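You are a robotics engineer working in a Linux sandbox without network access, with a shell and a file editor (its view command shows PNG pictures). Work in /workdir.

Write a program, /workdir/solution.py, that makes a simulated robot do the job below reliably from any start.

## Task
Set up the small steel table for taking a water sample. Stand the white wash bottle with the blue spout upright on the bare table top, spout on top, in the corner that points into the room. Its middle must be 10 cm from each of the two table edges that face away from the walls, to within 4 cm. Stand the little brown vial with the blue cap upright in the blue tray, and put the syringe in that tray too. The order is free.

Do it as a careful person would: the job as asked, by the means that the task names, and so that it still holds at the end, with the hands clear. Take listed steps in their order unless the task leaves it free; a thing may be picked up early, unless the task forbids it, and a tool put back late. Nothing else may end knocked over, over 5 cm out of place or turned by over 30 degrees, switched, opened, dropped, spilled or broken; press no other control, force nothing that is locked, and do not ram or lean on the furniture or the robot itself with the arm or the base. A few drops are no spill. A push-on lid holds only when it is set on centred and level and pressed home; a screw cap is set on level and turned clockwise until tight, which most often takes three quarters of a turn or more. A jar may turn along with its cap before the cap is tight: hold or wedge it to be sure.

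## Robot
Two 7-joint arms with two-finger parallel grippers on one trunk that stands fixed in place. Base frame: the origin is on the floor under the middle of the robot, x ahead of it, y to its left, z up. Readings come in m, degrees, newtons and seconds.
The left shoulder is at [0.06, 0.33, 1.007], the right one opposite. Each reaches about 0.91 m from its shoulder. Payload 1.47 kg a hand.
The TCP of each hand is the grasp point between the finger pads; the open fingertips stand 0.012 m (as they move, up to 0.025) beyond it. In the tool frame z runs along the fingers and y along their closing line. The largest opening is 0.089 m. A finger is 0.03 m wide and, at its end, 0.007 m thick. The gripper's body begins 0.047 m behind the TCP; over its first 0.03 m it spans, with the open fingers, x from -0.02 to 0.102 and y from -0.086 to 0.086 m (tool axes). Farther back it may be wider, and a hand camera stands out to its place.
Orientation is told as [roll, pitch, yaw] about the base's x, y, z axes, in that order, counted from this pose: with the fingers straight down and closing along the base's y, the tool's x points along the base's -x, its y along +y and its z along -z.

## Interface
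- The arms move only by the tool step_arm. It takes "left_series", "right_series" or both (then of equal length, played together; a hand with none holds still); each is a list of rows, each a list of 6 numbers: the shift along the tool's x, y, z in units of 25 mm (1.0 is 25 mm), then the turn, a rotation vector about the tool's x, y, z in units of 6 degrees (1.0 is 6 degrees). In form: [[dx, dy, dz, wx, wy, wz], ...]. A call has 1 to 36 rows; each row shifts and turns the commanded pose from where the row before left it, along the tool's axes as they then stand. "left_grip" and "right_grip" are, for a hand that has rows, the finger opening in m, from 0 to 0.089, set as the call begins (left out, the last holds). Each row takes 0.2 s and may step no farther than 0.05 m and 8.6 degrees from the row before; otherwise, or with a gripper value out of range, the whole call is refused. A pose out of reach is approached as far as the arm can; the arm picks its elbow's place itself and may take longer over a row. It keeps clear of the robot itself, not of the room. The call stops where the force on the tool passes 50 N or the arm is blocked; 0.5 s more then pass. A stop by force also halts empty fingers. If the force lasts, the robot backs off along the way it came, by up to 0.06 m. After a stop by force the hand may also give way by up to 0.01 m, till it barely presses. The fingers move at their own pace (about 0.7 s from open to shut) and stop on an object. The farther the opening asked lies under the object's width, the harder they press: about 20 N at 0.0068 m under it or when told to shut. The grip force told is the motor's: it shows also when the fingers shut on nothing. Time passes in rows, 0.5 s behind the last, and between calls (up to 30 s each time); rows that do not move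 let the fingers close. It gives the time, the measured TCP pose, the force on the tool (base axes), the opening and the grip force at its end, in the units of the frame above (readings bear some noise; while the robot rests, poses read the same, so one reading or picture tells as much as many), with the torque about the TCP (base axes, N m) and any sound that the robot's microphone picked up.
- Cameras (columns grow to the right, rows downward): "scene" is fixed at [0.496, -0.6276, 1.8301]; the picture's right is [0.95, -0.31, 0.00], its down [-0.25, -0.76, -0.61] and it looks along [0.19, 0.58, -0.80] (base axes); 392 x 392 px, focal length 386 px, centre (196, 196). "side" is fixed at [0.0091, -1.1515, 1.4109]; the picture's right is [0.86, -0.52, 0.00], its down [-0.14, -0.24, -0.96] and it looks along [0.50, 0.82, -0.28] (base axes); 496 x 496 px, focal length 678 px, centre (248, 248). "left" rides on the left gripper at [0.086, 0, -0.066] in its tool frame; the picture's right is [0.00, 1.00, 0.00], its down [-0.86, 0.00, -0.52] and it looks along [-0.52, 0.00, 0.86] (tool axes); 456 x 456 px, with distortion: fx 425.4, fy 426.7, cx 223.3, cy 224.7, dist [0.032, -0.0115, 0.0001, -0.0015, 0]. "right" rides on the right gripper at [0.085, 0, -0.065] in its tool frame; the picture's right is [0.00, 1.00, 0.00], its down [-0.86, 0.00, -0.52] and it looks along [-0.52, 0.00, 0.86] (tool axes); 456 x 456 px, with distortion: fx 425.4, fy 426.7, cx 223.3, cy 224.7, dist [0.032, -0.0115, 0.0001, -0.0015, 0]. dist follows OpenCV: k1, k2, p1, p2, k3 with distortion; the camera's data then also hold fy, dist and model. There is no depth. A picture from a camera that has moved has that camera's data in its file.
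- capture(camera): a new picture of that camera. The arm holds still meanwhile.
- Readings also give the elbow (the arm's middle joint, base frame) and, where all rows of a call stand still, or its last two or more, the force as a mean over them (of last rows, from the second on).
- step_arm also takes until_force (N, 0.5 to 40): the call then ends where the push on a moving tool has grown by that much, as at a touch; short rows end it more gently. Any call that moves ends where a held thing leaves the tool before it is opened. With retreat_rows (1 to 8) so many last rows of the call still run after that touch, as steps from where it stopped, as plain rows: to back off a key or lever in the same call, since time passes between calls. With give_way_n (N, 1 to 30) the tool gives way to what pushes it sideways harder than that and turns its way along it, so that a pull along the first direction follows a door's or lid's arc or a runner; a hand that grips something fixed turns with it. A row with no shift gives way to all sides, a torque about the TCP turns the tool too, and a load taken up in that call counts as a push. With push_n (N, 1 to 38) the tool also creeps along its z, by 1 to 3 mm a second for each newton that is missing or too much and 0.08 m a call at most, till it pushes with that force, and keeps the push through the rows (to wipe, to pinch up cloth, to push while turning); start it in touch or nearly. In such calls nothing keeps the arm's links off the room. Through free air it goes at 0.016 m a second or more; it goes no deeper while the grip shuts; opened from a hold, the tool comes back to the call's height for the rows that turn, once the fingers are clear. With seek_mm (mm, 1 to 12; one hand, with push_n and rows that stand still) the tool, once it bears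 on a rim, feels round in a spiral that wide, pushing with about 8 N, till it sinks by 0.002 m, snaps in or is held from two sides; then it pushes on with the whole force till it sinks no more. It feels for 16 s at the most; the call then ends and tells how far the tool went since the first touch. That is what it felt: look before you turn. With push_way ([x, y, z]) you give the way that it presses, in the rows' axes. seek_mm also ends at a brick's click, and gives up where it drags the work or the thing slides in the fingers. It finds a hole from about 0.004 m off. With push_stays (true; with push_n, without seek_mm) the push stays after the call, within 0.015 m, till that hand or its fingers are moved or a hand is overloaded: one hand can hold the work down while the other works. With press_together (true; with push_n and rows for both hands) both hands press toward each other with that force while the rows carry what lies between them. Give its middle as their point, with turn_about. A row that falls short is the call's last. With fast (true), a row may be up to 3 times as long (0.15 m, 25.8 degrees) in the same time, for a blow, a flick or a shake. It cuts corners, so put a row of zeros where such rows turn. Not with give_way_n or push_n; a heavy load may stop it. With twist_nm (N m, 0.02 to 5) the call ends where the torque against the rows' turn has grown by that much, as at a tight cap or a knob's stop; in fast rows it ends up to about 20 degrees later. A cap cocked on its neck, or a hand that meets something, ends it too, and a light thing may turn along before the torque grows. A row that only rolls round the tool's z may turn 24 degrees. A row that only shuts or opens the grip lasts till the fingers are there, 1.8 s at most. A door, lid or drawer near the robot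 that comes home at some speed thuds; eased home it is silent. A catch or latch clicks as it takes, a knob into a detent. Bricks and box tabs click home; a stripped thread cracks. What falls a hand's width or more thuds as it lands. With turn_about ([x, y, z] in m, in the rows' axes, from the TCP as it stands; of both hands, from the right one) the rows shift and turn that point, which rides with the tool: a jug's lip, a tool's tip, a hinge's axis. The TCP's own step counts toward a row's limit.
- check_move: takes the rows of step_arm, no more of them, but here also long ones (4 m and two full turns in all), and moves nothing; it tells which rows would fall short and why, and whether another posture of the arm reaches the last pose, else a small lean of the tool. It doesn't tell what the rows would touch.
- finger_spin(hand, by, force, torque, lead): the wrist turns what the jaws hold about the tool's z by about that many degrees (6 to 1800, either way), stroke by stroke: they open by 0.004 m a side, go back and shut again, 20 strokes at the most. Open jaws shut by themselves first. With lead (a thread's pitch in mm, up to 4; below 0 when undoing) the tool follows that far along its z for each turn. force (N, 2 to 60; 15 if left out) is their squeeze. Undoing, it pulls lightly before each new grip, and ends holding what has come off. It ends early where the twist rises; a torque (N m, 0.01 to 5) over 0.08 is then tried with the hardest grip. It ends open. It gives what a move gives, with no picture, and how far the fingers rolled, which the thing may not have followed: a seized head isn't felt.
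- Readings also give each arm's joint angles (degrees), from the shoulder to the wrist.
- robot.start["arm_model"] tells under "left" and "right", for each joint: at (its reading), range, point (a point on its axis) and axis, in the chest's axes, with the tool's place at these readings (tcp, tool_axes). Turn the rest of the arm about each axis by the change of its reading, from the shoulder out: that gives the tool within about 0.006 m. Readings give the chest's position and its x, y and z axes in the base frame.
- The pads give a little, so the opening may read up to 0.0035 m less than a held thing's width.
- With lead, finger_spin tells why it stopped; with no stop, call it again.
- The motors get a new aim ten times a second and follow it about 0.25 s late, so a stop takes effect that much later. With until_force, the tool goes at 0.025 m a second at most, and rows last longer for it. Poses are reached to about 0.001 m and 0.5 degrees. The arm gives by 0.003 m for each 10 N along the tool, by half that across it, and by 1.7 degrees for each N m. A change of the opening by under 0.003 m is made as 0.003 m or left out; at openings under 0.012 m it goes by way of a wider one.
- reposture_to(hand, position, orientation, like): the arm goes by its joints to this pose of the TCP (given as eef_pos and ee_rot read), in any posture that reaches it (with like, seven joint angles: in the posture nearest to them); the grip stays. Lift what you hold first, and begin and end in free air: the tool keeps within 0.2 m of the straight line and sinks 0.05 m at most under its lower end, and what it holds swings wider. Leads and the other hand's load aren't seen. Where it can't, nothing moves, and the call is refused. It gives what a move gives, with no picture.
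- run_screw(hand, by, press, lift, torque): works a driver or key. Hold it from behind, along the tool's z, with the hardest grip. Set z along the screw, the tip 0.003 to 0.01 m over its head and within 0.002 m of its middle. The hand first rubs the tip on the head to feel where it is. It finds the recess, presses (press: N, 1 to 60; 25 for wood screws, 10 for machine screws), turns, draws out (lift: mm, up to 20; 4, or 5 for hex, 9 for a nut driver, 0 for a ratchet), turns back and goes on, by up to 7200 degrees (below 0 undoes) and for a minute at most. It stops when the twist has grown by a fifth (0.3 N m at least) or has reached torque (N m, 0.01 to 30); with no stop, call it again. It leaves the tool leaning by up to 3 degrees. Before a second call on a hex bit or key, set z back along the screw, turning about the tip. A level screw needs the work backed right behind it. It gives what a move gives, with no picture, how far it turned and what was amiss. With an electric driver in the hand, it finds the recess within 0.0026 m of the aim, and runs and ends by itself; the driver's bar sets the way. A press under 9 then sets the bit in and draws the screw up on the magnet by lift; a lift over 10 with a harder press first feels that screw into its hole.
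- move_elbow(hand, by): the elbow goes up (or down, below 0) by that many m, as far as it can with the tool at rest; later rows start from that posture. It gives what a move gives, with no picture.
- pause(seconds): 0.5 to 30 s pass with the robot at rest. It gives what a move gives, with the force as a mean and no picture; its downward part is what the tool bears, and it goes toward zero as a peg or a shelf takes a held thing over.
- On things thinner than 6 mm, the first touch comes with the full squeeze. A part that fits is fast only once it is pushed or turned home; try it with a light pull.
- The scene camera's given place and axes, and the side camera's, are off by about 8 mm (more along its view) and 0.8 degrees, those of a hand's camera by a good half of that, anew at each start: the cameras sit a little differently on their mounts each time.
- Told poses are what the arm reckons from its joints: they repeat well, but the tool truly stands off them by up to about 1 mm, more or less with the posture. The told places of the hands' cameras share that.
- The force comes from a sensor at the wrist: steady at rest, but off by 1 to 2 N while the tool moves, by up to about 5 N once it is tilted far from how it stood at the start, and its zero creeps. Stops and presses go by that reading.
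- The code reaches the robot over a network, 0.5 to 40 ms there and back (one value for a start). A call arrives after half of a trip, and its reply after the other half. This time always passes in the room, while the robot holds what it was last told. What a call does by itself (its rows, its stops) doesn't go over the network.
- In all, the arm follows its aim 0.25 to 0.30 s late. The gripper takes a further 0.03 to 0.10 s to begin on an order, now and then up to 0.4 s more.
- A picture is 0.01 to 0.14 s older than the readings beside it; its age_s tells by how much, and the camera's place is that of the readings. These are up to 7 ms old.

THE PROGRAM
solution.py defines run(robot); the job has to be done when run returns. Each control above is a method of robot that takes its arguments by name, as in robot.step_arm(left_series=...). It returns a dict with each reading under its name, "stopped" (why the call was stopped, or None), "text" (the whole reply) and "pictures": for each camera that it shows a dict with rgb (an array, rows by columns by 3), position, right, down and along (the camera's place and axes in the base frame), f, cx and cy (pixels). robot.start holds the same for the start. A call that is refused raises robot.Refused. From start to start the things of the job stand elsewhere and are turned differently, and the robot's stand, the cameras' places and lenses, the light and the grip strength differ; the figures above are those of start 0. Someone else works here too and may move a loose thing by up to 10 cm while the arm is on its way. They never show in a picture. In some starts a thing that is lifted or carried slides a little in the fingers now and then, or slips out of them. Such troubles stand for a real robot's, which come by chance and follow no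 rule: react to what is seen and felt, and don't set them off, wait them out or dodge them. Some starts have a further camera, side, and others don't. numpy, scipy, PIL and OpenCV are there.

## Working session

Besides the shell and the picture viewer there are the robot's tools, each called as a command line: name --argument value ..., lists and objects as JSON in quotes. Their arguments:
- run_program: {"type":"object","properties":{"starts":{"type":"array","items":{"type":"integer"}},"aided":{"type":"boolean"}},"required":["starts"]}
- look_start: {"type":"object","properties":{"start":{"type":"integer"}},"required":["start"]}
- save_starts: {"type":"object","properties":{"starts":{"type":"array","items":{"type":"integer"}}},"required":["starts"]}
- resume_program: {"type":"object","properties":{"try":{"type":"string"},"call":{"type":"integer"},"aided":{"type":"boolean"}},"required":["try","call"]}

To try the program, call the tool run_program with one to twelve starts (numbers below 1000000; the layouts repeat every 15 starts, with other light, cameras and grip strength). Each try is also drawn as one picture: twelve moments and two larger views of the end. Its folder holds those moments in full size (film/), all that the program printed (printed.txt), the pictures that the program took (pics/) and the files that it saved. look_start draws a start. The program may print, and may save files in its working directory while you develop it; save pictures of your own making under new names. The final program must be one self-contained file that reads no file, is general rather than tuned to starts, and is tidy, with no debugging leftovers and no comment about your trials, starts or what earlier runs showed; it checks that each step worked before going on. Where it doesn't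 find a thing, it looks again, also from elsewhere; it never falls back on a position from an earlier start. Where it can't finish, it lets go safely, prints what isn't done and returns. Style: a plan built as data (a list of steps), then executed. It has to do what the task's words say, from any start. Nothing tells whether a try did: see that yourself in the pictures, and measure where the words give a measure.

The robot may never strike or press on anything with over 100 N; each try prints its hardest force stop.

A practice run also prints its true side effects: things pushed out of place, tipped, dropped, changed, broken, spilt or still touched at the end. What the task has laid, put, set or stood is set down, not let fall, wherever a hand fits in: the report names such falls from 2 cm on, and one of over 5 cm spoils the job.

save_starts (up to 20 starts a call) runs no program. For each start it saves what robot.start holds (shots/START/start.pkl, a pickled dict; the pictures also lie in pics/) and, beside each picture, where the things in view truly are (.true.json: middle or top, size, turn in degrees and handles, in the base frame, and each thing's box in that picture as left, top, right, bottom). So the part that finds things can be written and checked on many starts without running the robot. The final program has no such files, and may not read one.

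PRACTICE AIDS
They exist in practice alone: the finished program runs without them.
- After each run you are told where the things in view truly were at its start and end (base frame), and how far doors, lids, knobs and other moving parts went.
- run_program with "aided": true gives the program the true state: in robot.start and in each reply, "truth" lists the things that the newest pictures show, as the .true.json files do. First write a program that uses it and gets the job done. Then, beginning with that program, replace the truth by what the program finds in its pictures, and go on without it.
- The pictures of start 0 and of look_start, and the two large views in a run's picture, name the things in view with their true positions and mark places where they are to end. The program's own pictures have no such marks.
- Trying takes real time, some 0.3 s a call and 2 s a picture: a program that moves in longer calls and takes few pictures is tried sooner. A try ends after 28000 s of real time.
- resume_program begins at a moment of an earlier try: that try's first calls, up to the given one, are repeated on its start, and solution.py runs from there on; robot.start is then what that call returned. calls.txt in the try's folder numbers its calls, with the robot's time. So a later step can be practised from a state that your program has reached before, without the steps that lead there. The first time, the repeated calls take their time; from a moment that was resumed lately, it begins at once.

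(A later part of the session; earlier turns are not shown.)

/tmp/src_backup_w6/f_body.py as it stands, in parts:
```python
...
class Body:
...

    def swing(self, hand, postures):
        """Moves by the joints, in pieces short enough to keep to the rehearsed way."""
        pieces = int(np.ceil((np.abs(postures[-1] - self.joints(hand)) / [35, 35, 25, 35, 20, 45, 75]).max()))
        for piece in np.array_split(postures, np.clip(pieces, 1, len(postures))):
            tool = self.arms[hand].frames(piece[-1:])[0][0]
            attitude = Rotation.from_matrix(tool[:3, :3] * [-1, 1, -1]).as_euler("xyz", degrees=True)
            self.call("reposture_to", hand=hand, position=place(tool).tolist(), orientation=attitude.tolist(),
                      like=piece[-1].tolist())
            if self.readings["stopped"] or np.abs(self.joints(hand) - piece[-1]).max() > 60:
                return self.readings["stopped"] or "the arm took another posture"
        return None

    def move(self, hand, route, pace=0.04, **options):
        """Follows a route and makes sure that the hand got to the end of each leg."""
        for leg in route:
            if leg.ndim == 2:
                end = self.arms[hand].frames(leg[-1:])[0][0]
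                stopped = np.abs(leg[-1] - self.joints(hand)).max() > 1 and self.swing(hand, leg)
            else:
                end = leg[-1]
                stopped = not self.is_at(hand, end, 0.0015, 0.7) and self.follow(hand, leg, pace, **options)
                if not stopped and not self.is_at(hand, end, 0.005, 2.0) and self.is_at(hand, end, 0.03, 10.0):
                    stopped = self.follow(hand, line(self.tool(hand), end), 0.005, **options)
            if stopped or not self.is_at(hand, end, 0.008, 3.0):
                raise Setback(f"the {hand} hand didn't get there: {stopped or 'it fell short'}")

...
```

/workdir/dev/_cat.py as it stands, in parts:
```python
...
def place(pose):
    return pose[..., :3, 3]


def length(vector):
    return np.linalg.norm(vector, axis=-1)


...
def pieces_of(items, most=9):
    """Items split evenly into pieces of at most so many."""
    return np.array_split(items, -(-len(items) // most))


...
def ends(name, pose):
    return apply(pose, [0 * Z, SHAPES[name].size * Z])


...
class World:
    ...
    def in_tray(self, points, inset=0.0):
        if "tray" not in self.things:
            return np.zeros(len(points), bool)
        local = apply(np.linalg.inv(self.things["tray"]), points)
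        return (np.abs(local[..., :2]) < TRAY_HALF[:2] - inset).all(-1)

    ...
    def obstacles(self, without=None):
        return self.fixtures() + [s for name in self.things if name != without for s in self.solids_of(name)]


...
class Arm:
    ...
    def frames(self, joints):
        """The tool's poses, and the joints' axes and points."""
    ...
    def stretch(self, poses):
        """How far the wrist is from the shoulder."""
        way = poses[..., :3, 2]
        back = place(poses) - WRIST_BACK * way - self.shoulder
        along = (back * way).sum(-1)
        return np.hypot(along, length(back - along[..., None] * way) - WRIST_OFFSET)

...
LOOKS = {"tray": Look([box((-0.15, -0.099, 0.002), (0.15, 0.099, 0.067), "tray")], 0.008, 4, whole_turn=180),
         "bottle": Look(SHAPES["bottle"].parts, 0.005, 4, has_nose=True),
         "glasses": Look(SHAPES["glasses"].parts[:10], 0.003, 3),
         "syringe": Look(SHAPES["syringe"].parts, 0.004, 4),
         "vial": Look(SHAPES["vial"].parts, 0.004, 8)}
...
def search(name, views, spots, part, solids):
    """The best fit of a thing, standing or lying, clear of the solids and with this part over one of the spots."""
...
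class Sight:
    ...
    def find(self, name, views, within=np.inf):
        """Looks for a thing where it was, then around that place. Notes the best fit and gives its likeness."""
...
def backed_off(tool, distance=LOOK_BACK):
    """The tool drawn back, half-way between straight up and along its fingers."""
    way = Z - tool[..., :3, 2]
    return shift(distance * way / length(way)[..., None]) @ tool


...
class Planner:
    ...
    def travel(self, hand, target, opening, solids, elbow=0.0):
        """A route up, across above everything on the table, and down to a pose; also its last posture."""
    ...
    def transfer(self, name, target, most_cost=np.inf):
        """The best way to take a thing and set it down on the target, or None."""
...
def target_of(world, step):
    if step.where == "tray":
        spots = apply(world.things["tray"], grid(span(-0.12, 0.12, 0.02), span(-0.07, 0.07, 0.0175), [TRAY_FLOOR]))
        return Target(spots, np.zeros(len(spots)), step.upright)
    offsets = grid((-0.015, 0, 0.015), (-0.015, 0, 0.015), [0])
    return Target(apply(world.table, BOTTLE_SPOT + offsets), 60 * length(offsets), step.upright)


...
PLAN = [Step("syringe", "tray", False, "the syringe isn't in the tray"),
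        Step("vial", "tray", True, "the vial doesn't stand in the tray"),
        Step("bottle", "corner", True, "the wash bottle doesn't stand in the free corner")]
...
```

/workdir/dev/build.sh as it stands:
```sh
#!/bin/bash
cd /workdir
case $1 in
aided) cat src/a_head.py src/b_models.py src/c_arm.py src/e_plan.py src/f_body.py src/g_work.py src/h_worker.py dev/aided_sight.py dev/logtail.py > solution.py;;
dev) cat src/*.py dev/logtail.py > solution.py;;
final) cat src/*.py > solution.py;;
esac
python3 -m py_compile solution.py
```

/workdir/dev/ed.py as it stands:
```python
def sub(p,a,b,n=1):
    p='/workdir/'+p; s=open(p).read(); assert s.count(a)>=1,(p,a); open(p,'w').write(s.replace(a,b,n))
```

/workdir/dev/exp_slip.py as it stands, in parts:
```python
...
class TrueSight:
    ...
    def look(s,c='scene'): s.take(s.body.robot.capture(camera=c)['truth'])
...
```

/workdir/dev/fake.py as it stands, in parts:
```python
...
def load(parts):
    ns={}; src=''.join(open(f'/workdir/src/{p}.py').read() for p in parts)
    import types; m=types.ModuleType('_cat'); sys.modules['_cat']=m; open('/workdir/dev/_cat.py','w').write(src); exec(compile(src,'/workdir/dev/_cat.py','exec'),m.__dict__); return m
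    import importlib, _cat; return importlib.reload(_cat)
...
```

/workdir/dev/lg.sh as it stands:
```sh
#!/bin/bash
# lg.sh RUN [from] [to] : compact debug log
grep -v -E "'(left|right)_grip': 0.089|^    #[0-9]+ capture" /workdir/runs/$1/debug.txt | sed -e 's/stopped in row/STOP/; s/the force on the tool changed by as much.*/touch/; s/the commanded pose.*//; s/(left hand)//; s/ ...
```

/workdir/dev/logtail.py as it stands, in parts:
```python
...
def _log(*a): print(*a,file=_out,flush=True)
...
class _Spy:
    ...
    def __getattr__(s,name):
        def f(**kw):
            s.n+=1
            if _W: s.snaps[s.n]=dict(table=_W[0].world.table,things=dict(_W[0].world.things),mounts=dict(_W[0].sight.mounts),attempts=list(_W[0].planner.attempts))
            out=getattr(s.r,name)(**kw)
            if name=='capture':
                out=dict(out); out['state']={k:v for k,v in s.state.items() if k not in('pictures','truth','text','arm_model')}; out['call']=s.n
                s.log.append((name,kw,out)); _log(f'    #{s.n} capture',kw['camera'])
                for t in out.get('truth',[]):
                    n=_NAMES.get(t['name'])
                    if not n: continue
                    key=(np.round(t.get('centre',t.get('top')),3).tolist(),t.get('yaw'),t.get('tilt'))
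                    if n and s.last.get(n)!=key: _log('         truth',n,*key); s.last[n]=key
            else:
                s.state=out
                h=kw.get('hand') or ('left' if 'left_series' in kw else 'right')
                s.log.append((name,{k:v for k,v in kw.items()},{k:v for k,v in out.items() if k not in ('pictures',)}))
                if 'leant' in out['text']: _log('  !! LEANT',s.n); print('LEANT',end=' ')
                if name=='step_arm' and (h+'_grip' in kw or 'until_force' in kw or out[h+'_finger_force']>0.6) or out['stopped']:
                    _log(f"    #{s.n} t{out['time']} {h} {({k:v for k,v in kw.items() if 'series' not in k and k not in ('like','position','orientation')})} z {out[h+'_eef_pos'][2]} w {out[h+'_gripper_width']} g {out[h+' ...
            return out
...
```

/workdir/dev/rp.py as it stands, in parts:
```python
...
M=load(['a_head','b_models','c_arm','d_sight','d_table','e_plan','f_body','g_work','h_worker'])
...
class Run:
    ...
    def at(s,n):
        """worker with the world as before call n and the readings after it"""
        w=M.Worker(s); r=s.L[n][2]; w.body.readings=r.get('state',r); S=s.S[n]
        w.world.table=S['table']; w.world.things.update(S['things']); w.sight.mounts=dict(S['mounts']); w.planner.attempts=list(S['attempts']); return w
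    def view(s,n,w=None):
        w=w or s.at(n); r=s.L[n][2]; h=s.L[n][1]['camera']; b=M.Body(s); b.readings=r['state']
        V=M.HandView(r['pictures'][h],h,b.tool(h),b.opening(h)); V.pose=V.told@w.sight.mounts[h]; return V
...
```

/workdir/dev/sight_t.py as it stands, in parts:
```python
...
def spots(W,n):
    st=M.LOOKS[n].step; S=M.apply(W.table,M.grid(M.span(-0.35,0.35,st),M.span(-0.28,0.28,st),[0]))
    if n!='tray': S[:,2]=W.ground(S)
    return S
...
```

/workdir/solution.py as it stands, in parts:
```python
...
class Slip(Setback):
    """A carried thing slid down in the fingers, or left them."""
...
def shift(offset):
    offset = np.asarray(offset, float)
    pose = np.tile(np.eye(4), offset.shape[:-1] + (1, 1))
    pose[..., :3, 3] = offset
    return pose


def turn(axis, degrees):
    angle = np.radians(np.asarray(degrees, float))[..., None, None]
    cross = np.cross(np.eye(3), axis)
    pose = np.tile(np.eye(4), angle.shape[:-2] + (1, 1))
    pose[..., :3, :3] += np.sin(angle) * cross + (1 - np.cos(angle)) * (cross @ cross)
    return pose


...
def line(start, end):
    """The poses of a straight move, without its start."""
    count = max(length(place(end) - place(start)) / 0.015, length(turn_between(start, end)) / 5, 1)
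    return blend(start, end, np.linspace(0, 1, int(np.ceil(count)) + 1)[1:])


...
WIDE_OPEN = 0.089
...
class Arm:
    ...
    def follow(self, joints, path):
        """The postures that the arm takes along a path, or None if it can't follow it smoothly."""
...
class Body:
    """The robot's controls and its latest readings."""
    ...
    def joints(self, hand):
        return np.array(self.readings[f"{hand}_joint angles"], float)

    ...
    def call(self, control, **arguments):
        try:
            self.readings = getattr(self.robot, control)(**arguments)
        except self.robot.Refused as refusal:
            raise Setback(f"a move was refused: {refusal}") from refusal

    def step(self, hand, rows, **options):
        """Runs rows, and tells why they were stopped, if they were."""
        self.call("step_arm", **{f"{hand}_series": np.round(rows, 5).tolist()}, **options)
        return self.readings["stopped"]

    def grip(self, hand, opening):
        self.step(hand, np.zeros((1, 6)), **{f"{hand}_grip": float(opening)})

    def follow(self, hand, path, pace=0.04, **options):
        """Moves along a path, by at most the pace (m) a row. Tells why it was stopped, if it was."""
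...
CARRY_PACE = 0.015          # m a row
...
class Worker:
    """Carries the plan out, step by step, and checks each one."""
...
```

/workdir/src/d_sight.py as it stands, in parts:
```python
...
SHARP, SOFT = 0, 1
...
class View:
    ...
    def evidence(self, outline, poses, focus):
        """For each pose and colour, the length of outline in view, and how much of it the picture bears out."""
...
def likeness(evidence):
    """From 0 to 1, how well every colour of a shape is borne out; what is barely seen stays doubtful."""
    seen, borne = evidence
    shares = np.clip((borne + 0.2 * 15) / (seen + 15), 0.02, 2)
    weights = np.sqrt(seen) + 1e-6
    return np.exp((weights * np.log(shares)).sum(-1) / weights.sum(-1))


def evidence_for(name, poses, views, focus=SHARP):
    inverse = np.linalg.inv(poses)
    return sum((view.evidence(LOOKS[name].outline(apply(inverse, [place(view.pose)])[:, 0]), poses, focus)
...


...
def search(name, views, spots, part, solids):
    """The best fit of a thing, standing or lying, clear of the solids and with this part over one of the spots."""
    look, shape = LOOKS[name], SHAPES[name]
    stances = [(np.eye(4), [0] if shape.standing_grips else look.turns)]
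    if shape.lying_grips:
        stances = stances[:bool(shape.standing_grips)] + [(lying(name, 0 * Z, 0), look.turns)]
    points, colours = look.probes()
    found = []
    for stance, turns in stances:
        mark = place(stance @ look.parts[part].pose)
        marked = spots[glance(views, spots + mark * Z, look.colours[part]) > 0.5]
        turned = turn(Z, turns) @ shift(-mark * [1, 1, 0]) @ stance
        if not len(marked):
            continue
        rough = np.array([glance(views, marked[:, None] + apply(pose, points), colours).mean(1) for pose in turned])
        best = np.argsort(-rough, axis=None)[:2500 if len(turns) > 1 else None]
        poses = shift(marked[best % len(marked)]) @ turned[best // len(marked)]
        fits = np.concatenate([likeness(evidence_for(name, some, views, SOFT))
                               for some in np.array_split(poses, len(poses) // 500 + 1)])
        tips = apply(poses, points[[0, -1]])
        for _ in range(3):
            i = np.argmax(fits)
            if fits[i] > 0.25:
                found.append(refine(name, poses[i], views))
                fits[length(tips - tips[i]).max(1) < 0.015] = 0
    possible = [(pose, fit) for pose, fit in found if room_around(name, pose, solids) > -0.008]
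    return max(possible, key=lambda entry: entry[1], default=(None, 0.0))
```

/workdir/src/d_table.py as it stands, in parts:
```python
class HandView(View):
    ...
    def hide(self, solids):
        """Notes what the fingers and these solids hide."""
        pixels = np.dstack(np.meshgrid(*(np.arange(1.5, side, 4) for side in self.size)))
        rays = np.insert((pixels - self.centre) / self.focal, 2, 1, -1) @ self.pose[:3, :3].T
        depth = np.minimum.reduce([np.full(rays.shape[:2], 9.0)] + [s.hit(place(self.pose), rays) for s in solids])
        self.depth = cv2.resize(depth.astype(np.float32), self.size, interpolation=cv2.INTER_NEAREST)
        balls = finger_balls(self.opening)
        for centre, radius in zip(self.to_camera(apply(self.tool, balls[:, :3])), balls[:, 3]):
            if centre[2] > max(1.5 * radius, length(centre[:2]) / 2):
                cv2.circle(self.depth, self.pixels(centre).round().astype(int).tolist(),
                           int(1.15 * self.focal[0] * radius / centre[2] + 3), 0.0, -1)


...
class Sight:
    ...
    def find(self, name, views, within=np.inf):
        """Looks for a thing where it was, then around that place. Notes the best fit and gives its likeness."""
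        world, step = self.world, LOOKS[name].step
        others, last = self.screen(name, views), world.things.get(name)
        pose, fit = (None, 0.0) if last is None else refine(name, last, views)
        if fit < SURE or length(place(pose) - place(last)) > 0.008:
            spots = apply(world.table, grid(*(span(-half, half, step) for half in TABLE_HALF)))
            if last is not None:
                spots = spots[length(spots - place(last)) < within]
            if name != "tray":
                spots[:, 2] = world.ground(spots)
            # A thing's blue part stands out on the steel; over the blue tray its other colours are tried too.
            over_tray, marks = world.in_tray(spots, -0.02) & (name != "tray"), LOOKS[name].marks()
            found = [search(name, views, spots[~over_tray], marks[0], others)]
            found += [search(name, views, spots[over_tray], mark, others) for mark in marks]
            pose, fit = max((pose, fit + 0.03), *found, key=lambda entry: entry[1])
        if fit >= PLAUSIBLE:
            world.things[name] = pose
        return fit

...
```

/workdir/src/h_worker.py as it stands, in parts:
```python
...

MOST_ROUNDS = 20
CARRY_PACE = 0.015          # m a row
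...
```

View /workdir/dev/v.png

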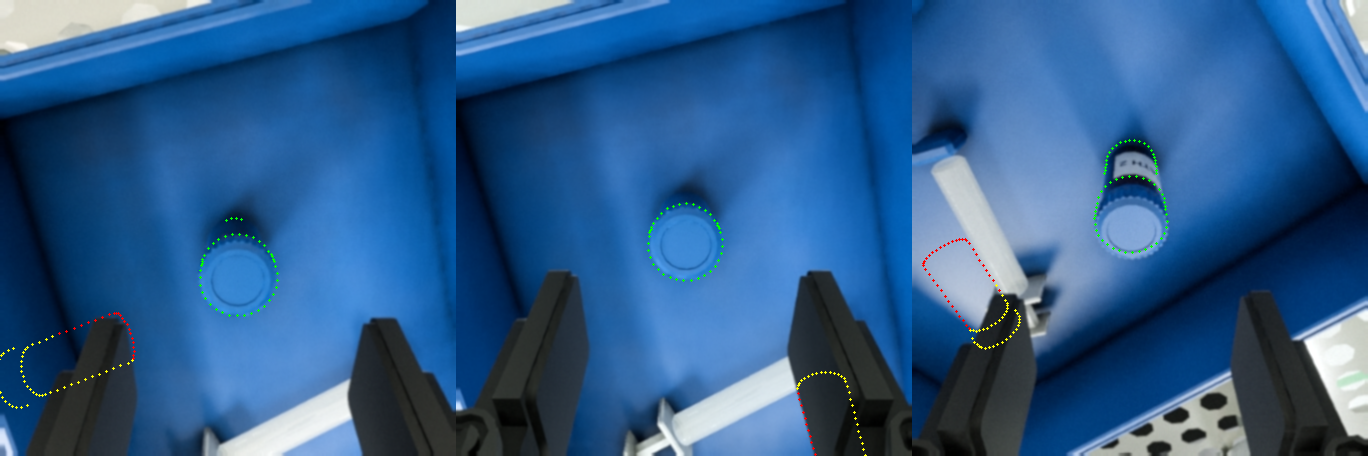

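```bash
cd /workdir; python3 - <<'E'
import sys; sys.path.insert(0,'dev')
from ed import sub
sub('src/d_sight.py','''        fits = np.concatenate([likeness(evidence_for(name, some, views, SOFT))
                               for some in np.array_split(poses, len(poses) // 500 + 1)])
''','''        evidence = np.concatenate([evidence_for(name, some, views, SOFT) for some in pieces_of(poses, 500)], 1)
        fits = likeness(evidence) * (evidence[0, :, look.colours[0]] > 10)      # its first mark must be in view
''')
sub('src/d_table.py','radius / centre[2] + 3)','radius / centre[2] + 8)')
# log refused calls too
sub('dev/logtail.py','''            out=getattr(s.r,name)(**kw)
''','''            try: out=getattr(s.r,name)(**kw)
            except s.Refused as e:
                h=kw.get('hand'); s.log.append(('refused',kw,{k:v for k,v in s.state.items() if k!='pictures'}))
                _log(f'  !! #{s.n} REFUSED',h and s.state[h+'_joint angles'],np.round(kw.get('like',0))); raise
''')
E
cd dev; cat > dbg.py <<'E'
from rp import *
for name in ('023_start132','022_start127'):
    R=Run(name); last=None
    for i,(k,kw,o) in enumerate(R.L):
        if k=='reposture_to' and kw['hand']=='right' and (name[-3:]=='132' and 24<i<38 or name[-3:]=='127' and 88<i<100):
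            print(name[-3:],i,np.round(kw['like']).astype(int),'->',np.round(o['right_joint angles']).astype(int),np.round(kw['position'],2),o['time'])
E
OMP_NUM_THREADS=1 python3 dbg.py; grep -n -A3 "TRANSFER bottle" ../runs/023_start132/debug.txt | head -8 | cut -c1-150;  grep -A3 "TRANSFER bottle" ../runs/022_start127/debug.txt | head -4 | cut -c1-150
```

```text
132 25 [ 7 -9  1 87 -1 73  0] -> [ 9 -9  0 87 -1 73  1] [ 0.57 -0.26  1.28] 64.6
132 26 [  0 -33   0  89   0 114   0] -> [  0 -34   0  90   0 114   0] [ 0.3  -0.33  1.31] 66.4
132 29 [  8 -13 -15  85 -14  75  23] -> [  7 -12 -14  85 -14  75  22] [ 0.54 -0.46  1.32] 100.5
132 30 [  0 -33   0  89   0 114   0] -> [  0 -34   0  90   0 114   0] [ 0.3  -0.33  1.31] 102.1
127 90 [ 8 -2  3 71 -1 96  0] -> [12 -1 -2 71 -1 96  0] [ 0.53 -0.25  1.28] 175.7
127 91 [-10 -33   0  89   0 114   0] -> [-10 -33   0  89   0 114   0] [ 0.3  -0.37  1.31] 177.8
127 94 [  0  -6   0  78  12  69 -13] -> [ -1  -5   1  77  13  70 -13] [ 0.6  -0.28  1.34] 184.9
127 95 [-10 -33   0  89   0 114   0] -> [ -8 -34  -1  89  -1 114   1] [ 0.3  -0.37  1.31] 186.8
18:TRANSFER bottle right cost 1.9 tilt 80 at 0.086 op 0.089 el -75.0 to [0.483 0.056 0.965]
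19-    #28 t98.8 right {'right_grip': 0.089} z 1.3075 w 0.0888 g 0.1 F [0.1, 0.6, 0.2]  
20-  !! move_thing a move was refused: it found no way there; nothing moved
21-SURVEY
--
37:TRANSFER bottle right cost 2.9 tilt 80 at 0.086 op 0.089 el -75.0 to [0.483 0.056 0.965]
38-    #55 t162.9 right {'right_grip': 0.089} z 1.307 w 0.0888 g 0.0 F [-0.2, 0.0, 0.3]  
39-  !! move_thing a move was refused: it found no way there; nothing moved
TRANSFER bottle right cost 1.7 tilt 70 at 0.112 op 0.089 el 0.0 to [0.447 0.021 0.965]
    #93 t183.3 right {'right_grip': 0.089} z 1.3071 w 0.0888 g 0.0 F [0.1, -0.2, 0.4]  
  !! move_thing a move was refused: it found no way there; nothing moved
SURVEY
```

```bash
cd /workdir/dev; cat > dbg.py <<'E'
from rp import *
out={}
for name,n in (('023_start132',28),('022_start127',93)):
    R=Run(name); w=R.at(n); P=w.planner; P.attempts=[]; W=w.world
    T=P.transfer('bottle',M.target_of(W,M.PLAN[2])); h=T.hold
    route,_=P.travel(h.hand,M.backed_off(W.things['bottle']@h.grasp),h.opening,W.obstacles(),h.elbow)
    arm=w.body.arms['right']; print(name,h.elbow,[l.shape for l in route])
    for leg in route:
        if leg.ndim==2:
            for q in leg[::len(leg)//8]:
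                t=arm.frames(q[None])[0][0]; print('  ',q.round().astype(int),M.place(t),round(np.degrees(np.arccos(-t[2,2]))),arm.stretch(t).round(3))
            out[name]=leg
pickle.dump(out,open('/tmp/legs.pkl','wb'))
E
OMP_NUM_THREADS=1 python3 dbg.py; sed -n 26,33p ../runs/023_start132/calls.txt | cut -c1-150
```

```text
023_start132 -75.0 [(1, 4, 4), (62, 7), (11, 4, 4)]
   [  0 -32  -1  89  -1 112   2] [ 0.317 -0.338  1.309] 11 0.545
   [  4 -23  -7  87  -7  94  11] [ 0.426 -0.397  1.314] 22 0.551
   [  7 -14 -14  85 -13  77  21] [ 0.523 -0.453  1.317] 33 0.556
   [ 10  -5 -20  83 -20  60  31] [ 0.608 -0.496  1.321] 45 0.561
   [ 14   4 -27  81 -26  43  41] [ 0.682 -0.514  1.326] 58 0.565
   [ 17  13 -33  79 -32  25  51] [ 0.746 -0.5    1.326] 70 0.568
   [ 20  22 -40  77 -38   8  61] [ 0.8   -0.453  1.313] 80 0.571
   [ 24  32 -46  75 -45  -9  70] [ 0.837 -0.377  1.277] 86 0.569
   [ 27  41 -53  73 -51 -26  80] [ 0.85  -0.286  1.212] 85 0.559
022_start127 0.0 [(1, 4, 4), (36, 7), (22, 4, 4)]
   [ -9 -32   0  88   1 112  -1] [ 0.315 -0.369  1.31 ] 11 0.546
   [ -7 -26   0  86   3 102  -4] [ 0.386 -0.355  1.32 ] 18 0.554
   [ -5 -20   0  83   6  92  -7] [ 0.455 -0.336  1.329] 25 0.561
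   [ -3 -13   0  81   9  82 -10] [ 0.52  -0.314  1.337] 32 0.568
   [  0  -7   0  78  12  72 -13] [ 0.581 -0.29   1.343] 39 0.574
   [  2  -1   0  76  15  62 -16] [ 0.637 -0.265  1.346] 46 0.581
   [  4   5   0  73  17  52 -19] [ 0.687 -0.241  1.347] 53 0.587
   [  6  11   0  71  20  42 -22] [ 0.733 -0.218  1.345] 59 0.592
   [  8  17   0  68  23  32 -25] [ 0.772 -0.197  1.338] 65 0.597
26 66.4 s reposture_to
27 68.0 s step_arm
28 98.8 s step_arm
29 100.5 s reposture_to
30 102.1 s reposture_to
31 102.9 s step_arm
32 104.5 s reposture_to
33 106.6 s reposture_to
```

```bash
cd /workdir; python3 - <<'E'
import pickle,numpy as np
leg=pickle.load(open('/tmp/legs.pkl','rb'))['023_start132']
src=''.join(open(f'src/{n}.py').read() for n in ('a_head','b_models','c_arm','f_body'))
model=pickle.load(open('runs/023_start132/log.pkl','rb'))[0][2]
keep={k:model[k] for k in ('arm_model','chest position','chest axes')}
src+=f'''
LEG=np.array({leg.round(2).tolist()})
KEEP={keep!r}
def run(robot):
    robot.start.update(KEEP); b=Body(robot); arm=b.arms['right']; out=open('debug.txt','w')
    def go(q,like=True):
        t=arm.frames(q[None])[0][0]; att=Rotation.from_matrix(t[:3,:3]*[-1,1,-1]).as_euler('xyz',degrees=True)
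        try: b.call('reposture_to',hand='right',position=place(t).tolist(),orientation=att.tolist(),**({{'like':q.tolist()}} if like else {{}})); return str(b.joints('right').round().astype(int))
        except Setback as e: return 'REFUSED'
    q0=LEG[15]
    for i in (19,23,27,29,30,31,32,35,39,43,47,53):
        r=go(LEG[i]); print('from15',i,LEG[i].round().astype(int),r,file=out)
        if r!='REFUSED':
            r=go(q0)
            if np.abs(b.joints('right')-q0).max()>5: print('   back',r,file=out)
    for i in range(19,62,4): print('chain',i,LEG[i].round().astype(int),go(LEG[i]),file=out)
    out.close()
'''
open('solution.py','w').write(src)
E
python3 -m py_compile solution.py
```

```text
(no output)
```

resume_program --try "023_start132" --call 29

```text
start 132: the program ran to its end; ended at 125 s after 27 calls; force stops 0; side effects: none; picture: runs/024_start132/film.png
truly, at the start (base frame, m): sample vial middle [0.529, 0.165, 0.88], turned 1.0 degrees; blue parts tray top [0.827, 0.115, 0.854], turned 45.0 degrees; filter syringe middle [0.749, 0.369, 0.861], turned 139.0 degrees; wash bottle middle [0.882, -0.21, 0.965], turned -177.0 degrees; service table top [0.785, 0.007, 0.85], turned 135.0 degrees; water polisher power switch middle [0.346, 0.544, 1.06], turned to 90.0 degrees (shut 0.0, open 90.0); water polisher feed valve middle [0.341, 0.51, 0.951], turned to 90.0 degrees (shut 0.0, open 90.0)
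truly, at the end (base frame, m): sample vial middle [0.529, 0.165, 0.88], turned 1.0 degrees; blue parts tray top [0.827, 0.115, 0.854], turned 45.0 degrees; filter syringe middle [0.749, 0.369, 0.861], turned 139.0 degrees; wash bottle middle [0.882, -0.21, 0.965], turned -177.0 degrees; water polisher power switch middle [0.346, 0.544, 1.06], turned to 90.0 degrees (shut 0.0, open 90.0); water polisher feed valve middle [0.341, 0.51, 0.951], turned to 90.0 degrees (shut 0.0, open 90.0); safety glasses middle [0.983, -0.039, 0.872], turned 135.0 degrees
truly, parts that move: water polisher power switch turns from 0 (shut) to 90 (open) degrees: 90 at the start, 90 to 90 on the way, 90 at the end; water polisher feed valve turns from 0 (shut) to 90 (open) degrees: 90 at the start, 90 to 90 on the way, 90 at the end
```

```bash
cd /workdir; dev/build.sh dev; cat runs/024_start132/debug.txt
```

```text
from15 19 [  9  -7 -19  84 -18  65  28] [  5  -7 -15  83 -17  65  28]
from15 23 [ 11  -2 -22  82 -21  55  34] [  3  -2 -15  82 -21  56  34]
from15 27 [ 13   3 -26  81 -25  45  40] [  2   3 -14  80 -26  46  40]
from15 29 [ 14   6 -28  81 -27  40  42] REFUSED
from15 30 [ 15   7 -29  81 -28  38  44] REFUSED
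from15 31 [ 15   8 -30  80 -29  35  45] REFUSED
from15 32 [ 16  10 -31  80 -30  33  47] REFUSED
from15 35 [ 17  13 -33  79 -32  25  51] REFUSED
from15 39 [ 19  19 -37  78 -36  16  56] REFUSED
from15 43 [ 21  24 -41  77 -39   6  62] REFUSED
from15 47 [ 23  29 -44  76 -43  -4  68] REFUSED
from15 53 [ 26  37 -50  74 -48 -19  76] [ 24  35 -44  76 -41 -18  65]
chain 19 [  9  -7 -19  84 -18  65  28] [  6  -7 -16  84 -17  65  28]
chain 23 [ 11  -2 -22  82 -21  55  34] [  5  -2 -16  82 -21  55  34]
chain 27 [ 13   3 -26  81 -25  45  40] [  4   3 -17  81 -26  45  40]
chain 31 [ 15   8 -30  80 -29  35  45] [ 14   8 -28  80 -29  36  45]
chain 35 [ 17  13 -33  79 -32  25  51] [ 14  13 -30  79 -34  26  52]
chain 39 [ 19  19 -37  78 -36  16  56] [ 18  18 -36  78 -36  16  57]
chain 43 [ 21  24 -41  77 -39   6  62] [ 20  23 -39  77 -40   6  62]
chain 47 [ 23  29 -44  76 -43  -4  68] [ 23  29 -45  76 -43  -4  68]
chain 51 [ 25  34 -48  75 -47 -14  73] [ 25  34 -48  76 -42 -14  69]
chain 55 [ 27  39 -52  74 -50 -24  79] [ 26  38 -49  75 -47 -23  74]
chain 59 [ 28  45 -56  72 -54 -34  85] [ 27  43 -51  74 -52 -32  79]
```

```bash
cd /workdir; python3 - <<'E'
import sys; sys.path.insert(0,'dev')
from ed import sub
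s=open('src/f_body.py').read()
a=s.index('    def swing('); b=s.index('    def move(')
s=s[:a]+'''    def reposture(self, hand, joints):
        """Takes a posture. Tells why that failed, if it did."""
        tool = self.arms[hand].frames(joints[None])[0][0]
        attitude = Rotation.from_matrix(tool[:3, :3] * [-1, 1, -1]).as_euler("xyz", degrees=True)
        self.call("reposture_to", hand=hand, position=place(tool).tolist(), orientation=attitude.tolist(),
                  like=joints.tolist())
        astray = np.abs(self.joints(hand) - joints).max() > 60
        return self.readings["stopped"] or ("the arm took another posture" if astray else None)

    def swing(self, hand, postures, least_pieces=1):
        """Moves by the joints, in pieces short enough to keep to the rehearsed way. A refused piece is split."""
        pieces = int(np.ceil((np.abs(postures[-1] - self.joints(hand)) / [35, 35, 25, 35, 20, 45, 75]).max()))
        for piece in np.array_split(postures, np.clip(pieces, least_pieces, len(postures))):
            try:
                stopped = self.reposture(hand, piece[-1])
            except Setback:
                if len(piece) == 1:
                    raise
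                stopped = self.swing(hand, piece, 2)
            if stopped:
                return stopped
        return None

'''+s[b:]
open('src/f_body.py','w').write(s)
sub('src/h_worker.py','MOST_ROUNDS = 20','MOST_ROUNDS = 30')
E
cd dev; cat > seetest.py <<'E'
"""from-scratch search on the last survey, and the checks after release, of logged runs"""
from rp import *
import re
for name in sys.argv[1:]:
    R=Run(name); lines=open(f'../runs/{name}/debug.txt').read().split('\n')
    if len(R.L)-1!=max(R.S): continue
    k=max(i for i,l in enumerate(lines) if l=='SURVEY')
    ns=[int(m.group(1)) for l in lines[k:] for m in [re.match(r'\s+#(\d+) capture',l)] if m][:6]
    w=R.at(len(R.L)-1); views=[R.view(n,w) for n in ns]; out=[]
    for th in ('syringe','vial'):
        old=w.world.things.pop(th,None); f=w.sight.find(th,views); p=w.world.things.get(th)
        d=-1 if p is None or old is None else M.length(M.ends(th,p)-M.ends(th,old)).max()*1000
        out.append(f'{th[0]} {f:.2f} d{d:.0f}')
        if old is not None: w.world.things[th]=old
    for i,l in enumerate(lines):
        m=re.match(r'\s+find (\w+) 1v',l)
        if m and any('touch ' in x and 'mm' in x for x in lines[i-3:i]):
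            n=int(re.match(r'\s+#(\d+)',lines[i-1]).group(1)); w=R.at(n); th=m.group(1); old=w.world.things[th]
            f=w.sight.find(th,[R.view(n,w)],0.2); d=M.length(M.ends(th,w.world.things[th])-M.ends(th,old)).max()*1000
            out.append(f'| {th[0]} {f:.2f} d{d:.0f}')
    print(name,*out,flush=True)
E
export OMP_NUM_THREADS=1; (timeout 570 python3 seetest.py 023_start{127,142,144,133,134} 022_start{120,121,122} > /tmp/p1.txt 2>&1 & timeout 570 python3 seetest.py 022_start{123,124,125,126,128,129,130,131} > /tmp/p2.txt 2>&1; wait); cat /tmp/p1.txt /tmp/p2.txt
```

```text
023_start127 s 0.56 d1 v 0.50 d1 | s 0.64 d1 | v 0.40 d1 | b 0.79 d2
023_start142 s 0.57 d0 v 0.48 d0 | s 0.64 d2 | v 0.56 d1 | b 0.82 d2
023_start144 s 0.64 d0 v 0.51 d0 | s 0.67 d1 | v 0.47 d131 | b 0.65 d1
023_start133 s 0.56 d1 v 0.60 d1 | b 0.80 d1 | s 0.68 d2 | v 0.58 d1
023_start134 s 0.53 d0 v 0.63 d0 | b 0.84 d4 | s 0.72 d2 | v 0.59 d1
022_start120 s 0.56 d-1 v 0.56 d0 | v 0.61 d3 | b 0.81 d1
022_start121 s 0.55 d1 v 0.54 d0 | b 0.84 d2 | s 0.61 d1 | s 0.72 d1 | v 0.64 d2
022_start122 s 0.66 d0 v 0.58 d1 | s 0.70 d2 | v 0.56 d2 | b 0.83 d3
022_start123 s 0.59 d2 v 0.61 d0 | s 0.70 d1 | v 0.56 d0 | b 0.84 d4
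022_start124 s 0.57 d0 v 0.51 d0 | s 0.66 d2 | v 0.56 d4 | b 0.80 d2
022_start125 s 0.54 d1 v 0.50 d0 | s 0.71 d1 | v 0.58 d2 | b 0.83 d1
022_start126 s 0.62 d1 v 0.61 d0 | s 0.66 d1 | v 0.59 d1 | b 0.86 d21
022_start128 s 0.56 d2 v 0.52 d1 | b 0.80 d1 | s 0.73 d2 | v 0.58 d1
022_start129 s 0.63 d1 v 0.52 d1 | s 0.67 d1 | v 0.44 d5 | b 0.83 d1
022_start130 s 0.64 d0 v 0.57 d1 | s 0.68 d1 | v 0.57 d1 | b 0.71 d3
022_start131 s 0.52 d1 v 0.54 d0 | s 0.71 d2 | v 0.52 d1 | b 0.81 d2
```

```bash
cd /workdir; python3 - <<'E'
import sys; sys.path.insert(0,'dev')
from ed import sub
sub('src/d_table.py','''            # A thing's blue part stands out on the steel; over the blue tray its other colours are tried too.
            over_tray, marks = world.in_tray(spots, -0.02) & (name != "tray"), LOOKS[name].marks()
            found = [search(name, views, spots[~over_tray], marks[0], others)]
            found += [search(name, views, spots[over_tray], mark, others) for mark in marks]
''','''            # A thing's blue part stands out on the steel. Over the blue tray its other colours are tried too,
            # but only where several views can tell them from glare.
            over_tray = world.in_tray(spots, -0.02) & (name != "tray")
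            marks = LOOKS[name].marks() if len(views) > 1 else [0]
            found = [search(name, views, spots[~over_tray], 0, others)]
            found += [search(name, views, spots[over_tray], mark, others) for mark in marks]
''')
E
dev/lg.sh 022_start126 | grep -v -E "find (tray|glasses|vial|syringe)" | awk '/TRANSFER bottle/{p=1} p' | cut -c1-130 | tail -32
```

```text
#101 t195.5 right {'until_force': 6.0} z 0.9365 w 0.0888 g 0.0 F [1.5, -2.3, 2.0]  
find bottle 1v 0.77 [ 0.799 -0.294  0.965] up 166
#103 t197.5 right {'right_grip': 0.06649999999999999} z 0.9364 w 0.0704 g 10.7 F [1.1, -2.2, 2.1]  
#104 t199.2 right {} z 0.9611 w 0.07 g 9.8 F [1.5, -2.3, 3.9]  
#105 t201.8 right {} z 0.9614 w 0.07 g 9.7 F [2.1, -3.4, 4.6]  
#106 t204.4 right {} z 0.9616 w 0.07 g 10.0 F [2.2, -3.7, 6.5]  
#107 t205.9 right {'until_force': 3.0} z 0.9614 w 0.07 g 10.4 F [1.6, -3.6, 3.5] STOP 5 : touch
#108 t207.2 right {'until_force': 3.0} z 0.9614 w 0.07 g 9.5 F [1.8, -2.9, 2.3] STOP 4 : touch
touch 25.0 mm
!! move_thing the bottle slid down in the fingers
SURVEY
table [ 0.7501 -0.0285  0.85  ] -44.99 6 views [-3.7  2.1 -4.4] [0.8 2.3 1.9]
find bottle 6v 0.78 [ 0.625 -0.137  0.965] up 135
TRANSFER bottle right cost 1.2 tilt 80 at 0.086 op 0.089 el 0.0 to [0.446 0.021 0.965]
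find bottle 1v 0.75 [ 0.624 -0.135  0.965] up -5
find bottle 1v 0.63 [ 0.623 -0.138  0.965] up 154
find bottle 1v 0.80 [ 0.623 -0.136  0.965] up 106
#150 t278.4 right {'until_force': 6.0} z 0.96 w 0.0888 g 0.2 F [1.2, -1.8, 1.8]  
find bottle 1v 0.65 [ 0.624 -0.136  0.965] up -5
#152 t281.0 right {'until_force': 6.0} z 0.9358 w 0.0888 g 0.0 F [1.3, -1.8, 1.7]  
find bottle 1v 0.67 [ 0.626 -0.136  0.965] up -146
#154 t282.2 right {'right_grip': 0.06649999999999999} z 0.9359 w 0.0696 g 7.3 F [1.1, -2.6, 2.1]  
#155 t283.1 right {} z 0.9608 w 0.0696 g 7.6 F [1.1, -1.9, -2.4]  
#156 t285.7 right {} z 0.9617 w 0.0696 g 7.2 F [0.7, -1.7, -2.9]  
#157 t288.3 right {} z 0.9612 w 0.0696 g 7.2 F [-0.2, -1.6, -3.2]  
#158 t291.8 right {'until_force': 3.0} z 0.9443 w 0.0696 g 7.6 F [0.0, -1.6, -1.9] STOP 15 : touch
#159 t293.1 right {'until_force': 3.0} z 0.9444 w 0.0696 g 7.7 F [0.2, -1.3, -1.3] STOP 4 : touch
touch 8.2 mm
find bottle 1v 0.86 [0.461 0.036 0.965] up 89
SURVEY
table [ 0.7507 -0.0279  0.85  ] -44.9 6 views [-3.6  1.8 -4. ] [0.8 2.5 2.3]
find bottle 6v 0.68 [0.462 0.034 0.965] up 28
```

```bash
cd /workdir; cat dev/exp_drop.py; cat dev/mkexp.sh; ls runs | grep -E "^011"
```

```text
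# ---- test: let go of a thing once on its way, to exercise the recovery
PLAN[:]=[s for s in PLAN if s.name in ONLY]
_carry=Worker.carry; _dropped=[]
def _drop(self,hold,legs):
    if hold.name==DROP and not _dropped:
        _dropped.append(1); k=int(abs(self.body.robot.start['left_joint angles'][0]*10))%3
        self.body.move(hold.hand,[legs[0]],CARRY_PACE)
        if k: self.body.move(hold.hand,[legs[1][:len(legs[1])*k//2]],CARRY_PACE)
        self.body.grip(hold.hand,hold.width+0.003); self.body.step(hold.hand,np.zeros((4,6)))
        self.body.grip(hold.hand,hold.width-0.004)
        raise Slip(f'test{k}')
    return _carry(self,hold,legs)
Worker.carry=_drop
#!/bin/bash
cd /workdir; (cat src/*.py; echo; echo "$1"; cat dev/exp_slip.py) > solution.py; python3 -m py_compile solution.py
011_start106
011_start107
011_start109
011_start110
011_start111
011_start112
011_start113
011_start114
011_start116
011_start117
011_start118
011_start119
```

```bash
cd /workdir; cat > dev/exp_tip.py <<'E'

# ---- test: let the bottle topple once, to exercise the recovery
PLAN[:]=[s for s in PLAN if s.name=='bottle']
_carry=Worker.carry; _dropped=[]
def _tip(self,hold,legs):
    if not _dropped:
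        _dropped.append(1); b,h=self.body,hold.hand
        b.move(h,[legs[0]],CARRY_PACE); b.move(h,[legs[1][:len(legs[1])*9//10]],CARRY_PACE)
        t=b.tool(h); sign=max((1,-1),key=lambda s:-(t@turn(Y,35*s))[2,2])
        b.follow(h,line(t,t@turn(Y,35*sign)),0.01); t=b.tool(h)
        b.follow(h,line(t,shift(-0.04*Z)@t),0.002,until_force=3.0)
        b.grip(h,WIDE_OPEN); b.step(h,np.zeros((8,6)))
        raise Slip('test')
    return _carry(self,hold,legs)
Worker.carry=_tip
E
(cat src/*.py dev/exp_tip.py dev/logtail.py) > solution.py; python3 -m py_compile solution.py
```

```text
(no output)
```

run_program --starts '[123,130,131,134]' --aided true

```text
start 123: the program ran to its end; ended at 69 s after 28 calls; force stops 0; side effects: none; picture: runs/025_start123/film.png
truly, at the start (base frame, m): sample vial middle [0.705, -0.166, 0.88], turned 151.0 degrees; blue parts tray top [0.817, 0.099, 0.854], turned -37.0 degrees; filter syringe middle [0.464, -0.05, 0.861], turned -60.0 degrees; wash bottle middle [0.632, -0.251, 0.965], turned 167.0 degrees; service table top [0.75, -0.028, 0.85], turned 135.0 degrees; water polisher flush button middle [0.398, 0.426, 1.06], slid to -0.0 (shut 0.0, open 0.003); water polisher power switch middle [0.31, 0.509, 1.06], turned to 90.0 degrees (shut 0.0, open 90.0); water polisher feed valve middle [0.305, 0.475, 0.951], turned to 90.0 degrees (shut 0.0, open 90.0)
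truly, at the end (base frame, m): sample vial middle [0.705, -0.166, 0.88], turned 151.0 degrees; blue parts tray top [0.817, 0.099, 0.854], turned -37.0 degrees; filter syringe middle [0.464, -0.05, 0.861], turned -60.0 degrees; wash bottle middle [0.632, -0.251, 0.965], turned 167.0 degrees; service table top [0.75, -0.028, 0.85], turned 135.0 degrees; water polisher flush button middle [0.398, 0.426, 1.06], slid to -0.0 (shut 0.0, open 0.003); water polisher power switch middle [0.31, 0.509, 1.06], turned to 90.0 degrees (shut 0.0, open 90.0); water polisher feed valve middle [0.305, 0.475, 0.951], turned to 90.0 degrees (shut 0.0, open 90.0)
truly, parts that move: water polisher flush button slides from 0 (shut) to 3 (open) mm: -0 at the start, -0 to -0 on the way, -0 at the end; water polisher power switch turns from 0 (shut) to 90 (open) degrees: 90 at the start, 90 to 90 on the way, 90 at the end; water polisher feed valve turns from 0 (shut) to 90 (open) degrees: 90 at the start, 90 to 90 on the way, 90 at the end
Not done: the wash bottle doesn't stand in the free corner.
real 328

start 130: the program ran to its end; ended at 425 s after 196 calls; force stops 0; side effects: syringe on the floor; picture: runs/025_start130/film.png
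truly, at the start (base frame, m): sample vial middle [0.621, -0.13, 0.88], turned -116.0 degrees; blue parts tray top [0.76, 0.142, 0.854], turned -178.0 degrees; filter syringe middle [0.495, 0.036, 0.861], turned -99.0 degrees; wash bottle middle [0.877, -0.226, 0.965], turned -56.0 degrees; service table top [0.75, -0.028, 0.85], turned 135.0 degrees; water polisher flush button middle [0.398, 0.426, 1.06], slid to -0.0 (shut 0.0, open 0.003); water polisher power switch middle [0.31, 0.509, 1.06], turned to 90.0 degrees (shut 0.0, open 90.0); water polisher feed valve middle [0.305, 0.475, 0.951], turned to 90.0 degrees (shut 0.0, open 90.0)
truly, at the end (base frame, m): sample vial middle [0.621, -0.13, 0.88], turned -116.0 degrees; blue parts tray top [0.76, 0.142, 0.854], turned -178.0 degrees; filter syringe middle [0.107, -0.969, 0.014], turned -103.0 degrees; wash bottle middle [0.461, 0.012, 0.965], turned -51.0 degrees; service table top [0.75, -0.028, 0.85], turned 135.0 degrees; water polisher flush button middle [0.398, 0.426, 1.06], slid to -0.0 (shut 0.0, open 0.003); water polisher power switch middle [0.31, 0.509, 1.06], turned to 90.0 degrees (shut 0.0, open 90.0); water polisher feed valve middle [0.305, 0.475, 0.951], turned to 90.0 degrees (shut 0.0, open 90.0)
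truly, parts that move: water polisher flush button slides from 0 (shut) to 3 (open) mm: -0 at the start, -0 to -0 on the way, -0 at the end; water polisher power switch turns from 0 (shut) to 90 (open) degrees: 90 at the start, 90 to 90 on the way, 90 at the end; water polisher feed valve turns from 0 (shut) to 90 (open) degrees: 90 at the start, 90 to 90 on the way, 90 at the end
br Trying anew: test.
br The table is set up.
real 1241

start 131: the program ran to its end; ended at 66 s after 30 calls; force stops 0; side effects: none; picture: runs/025_start131/film.png
truly, at the start (base frame, m): sample vial middle [0.469, 0.033, 0.88], turned -40.0 degrees; blue parts tray top [0.783, 0.127, 0.854], turned -152.0 degrees; filter syringe middle [0.669, 0.307, 0.861], turned -92.0 degrees; wash bottle middle [0.847, -0.359, 0.965], turned -111.0 degrees; service table top [0.75, -0.028, 0.85], turned 135.0 degrees; water polisher flush button middle [0.398, 0.426, 1.06], slid to -0.0 (shut 0.0, open 0.003); water polisher feed valve middle [0.305, 0.475, 0.951], turned to 90.0 degrees (shut 0.0, open 90.0)
truly, at the end (base frame, m): sample vial middle [0.469, 0.033, 0.88], turned -40.0 degrees; blue parts tray top [0.783, 0.127, 0.854], turned -152.0 degrees; filter syringe middle [0.669, 0.307, 0.861], turned -92.0 degrees; wash bottle middle [0.847, -0.359, 0.965], turned -111.0 degrees; service table top [0.75, -0.028, 0.85], turned 135.0 degrees; water polisher flush button middle [0.398, 0.426, 1.06], slid to -0.0 (shut 0.0, open 0.003); water polisher power switch middle [0.31, 0.509, 1.06], turned to 90.0 degrees (shut 0.0, open 90.0); water polisher feed valve middle [0.305, 0.475, 0.951], turned to 90.0 degrees (shut 0.0, open 90.0)
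truly, parts that move: water polisher flush button slides from 0 (shut) to 3 (open) mm: -0 at the start, -0 to -0 on the way, -0 at the end; water polisher feed valve turns from 0 (shut) to 90 (open) degrees: 90 at the start, 90 to 90 on the way, 90 at the end; water polisher power switch turns from 0 (shut) to 90 (open) degrees: 90 at the start, 90 to 90 on the way, 90 at the end
Not done: the wash bottle doesn't stand in the free corner.
real 332

start 134: the program ran to its end; ended at 250 s after 139 calls; force stops 0; side effects: none; picture: runs/025_start134/film.png
truly, at the start (base frame, m): sample vial middle [0.711, -0.077, 0.88], turned 142.0 degrees; blue parts tray top [0.865, 0.041, 0.854], turned 36.0 degrees; filter syringe middle [0.684, 0.257, 0.861], turned 20.0 degrees; wash bottle middle [0.619, -0.086, 0.965], turned 46.0 degrees; service table top [0.785, -0.064, 0.85], turned 135.0 degrees; water polisher flush button middle [0.433, 0.391, 1.06], slid to -0.0 (shut 0.0, open 0.003); water polisher power switch middle [0.346, 0.473, 1.06], turned to 90.0 degrees (shut 0.0, open 90.0); water polisher feed valve middle [0.341, 0.44, 0.951], turned to 90.0 degrees (shut 0.0, open 90.0)
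truly, at the end (base frame, m): sample vial middle [0.711, -0.077, 0.88], turned 142.0 degrees; blue parts tray top [0.865, 0.041, 0.854], turned 36.0 degrees; filter syringe middle [0.684, 0.257, 0.861], turned 20.0 degrees; wash bottle middle [0.484, -0.012, 0.965], turned 61.0 degrees; service table top [0.785, -0.064, 0.85], turned 135.0 degrees; water polisher flush button middle [0.433, 0.391, 1.06], slid to -0.0 (shut 0.0, open 0.003); water polisher power switch middle [0.346, 0.473, 1.06], turned to 90.0 degrees (shut 0.0, open 90.0); water polisher feed valve middle [0.341, 0.44, 0.951], turned to 90.0 degrees (shut 0.0, open 90.0)
truly, parts that move: water polisher flush button slides from 0 (shut) to 3 (open) mm: -0 at the start, -0 to -0 on the way, -0 at the end; water polisher power switch turns from 0 (shut) to 90 (open) degrees: 90 at the start, 90 to 90 on the way, 90 at the end; water polisher feed valve turns from 0 (shut) to 90 (open) degrees: 90 at the start, 90 to 90 on the way, 90 at the end
br Trying anew: test.
bl The table is set up.
real 656
```

```bash
cd /workdir; dev/build.sh dev; for s in 130 134; do echo == $s; dev/lg.sh 025_start$s | awk '/TRANSFER bottle/{p=1} p' | grep -E "TRANSFER|!!|truth (bottle|syringe)|find bottle|touch |right_grip|left_grip" | cut -c1-125 | head -40; done
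```

```text
== 130
TRANSFER bottle right cost 7.4 tilt 70 at 0.087 op 0.089 el 0.0 to [0.436 0.032 0.965]
find bottle 1v 0.78 [ 0.875 -0.222  0.965] up -57
find bottle 1v 0.80 [ 0.876 -0.223  0.965] up -56
find bottle 1v 0.78 [ 0.874 -0.222  0.965] up 23
find bottle 1v 0.58 [ 0.874 -0.223  0.965] up 28
find bottle 1v 0.79 [ 0.874 -0.223  0.965] up -120
#45 t117.7 right {'right_grip': 0.06649999999999999} z 0.9379 w 0.0697 g 6.9 F [-0.9, -0.5, 0.4]  
!! move_thing test
truth syringe [0.107, -0.969, 0.014] -103.0 90
truth bottle [0.484, 0.128, 0.885] -11.0 91
find bottle 6v 0.72 [0.48  0.129 0.886] lying 78
TRANSFER bottle right cost 1.8 tilt 8 at 0.085 op 0.089 el 0.0 to [0.457 0.01  0.965]
find bottle 1v 0.87 [0.48  0.134 0.886] lying 79
find bottle 1v 0.71 [0.479 0.135 0.886] lying 79
find bottle 1v 0.80 [0.48  0.133 0.886] lying 78
find bottle 1v 0.62 [0.48  0.13  0.886] lying 78
find bottle 1v 0.63 [0.481 0.131 0.886] lying 79
#126 t297.9 right {'right_grip': 0.06649999999999999} z 0.8925 w 0.0699 g 8.2 F [0.9, -0.3, 0.0]  
touch 6.2 mm
truth bottle [0.461, 0.012, 0.965] -51.0 0
find bottle 1v 0.77 [0.457 0.016 0.965] up -55
find bottle 6v 0.80 [0.458 0.015 0.965] up -48
== 134
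TRANSFER bottle right cost 1.2 tilt 80 at 0.086 op 0.089 el 0.0 to [ 0.482 -0.016  0.965]
find bottle 1v 0.67 [ 0.614 -0.091  0.965] up 46
find bottle 1v 0.66 [ 0.616 -0.09   0.965] up 46
find bottle 1v 0.76 [ 0.615 -0.09   0.965] up 110
find bottle 1v 0.68 [ 0.616 -0.089  0.965] up 113
find bottle 1v 0.77 [ 0.616 -0.089  0.965] up 120
#49 t97.8 right {'right_grip': 0.06649999999999999} z 0.9359 w 0.0701 g 16.0 F [-2.5, -0.7, 1.9]  
!! move_thing test
truth bottle [0.479, -0.037, 0.965] 64.0 0
find bottle 6v 0.72 [ 0.478 -0.042  0.965] up 64
TRANSFER bottle left cost 1.2 tilt 80 at 0.086 op 0.089 el 0.0 to [ 0.482 -0.015  0.965]
find bottle 1v 0.87 [ 0.478 -0.042  0.965] up 64
find bottle 1v 0.80 [ 0.478 -0.041  0.965] up 65
find bottle 1v 0.84 [ 0.478 -0.041  0.965] up -173
find bottle 1v 0.62 [ 0.477 -0.041  0.965] up -174
find bottle 1v 0.72 [ 0.477 -0.04   0.965] up -53
#102 t197.5 left {'left_grip': 0.06649999999999999} z 0.9365 w 0.0701 g 14.3 F [0.9, -0.4, 1.9]  
touch 0.6 mm
truth bottle [0.484, -0.012, 0.965] 61.0 0
find bottle 1v 0.84 [ 0.483 -0.016  0.965] up -134
find bottle 6v 0.77 [ 0.483 -0.016  0.965] up 58
```

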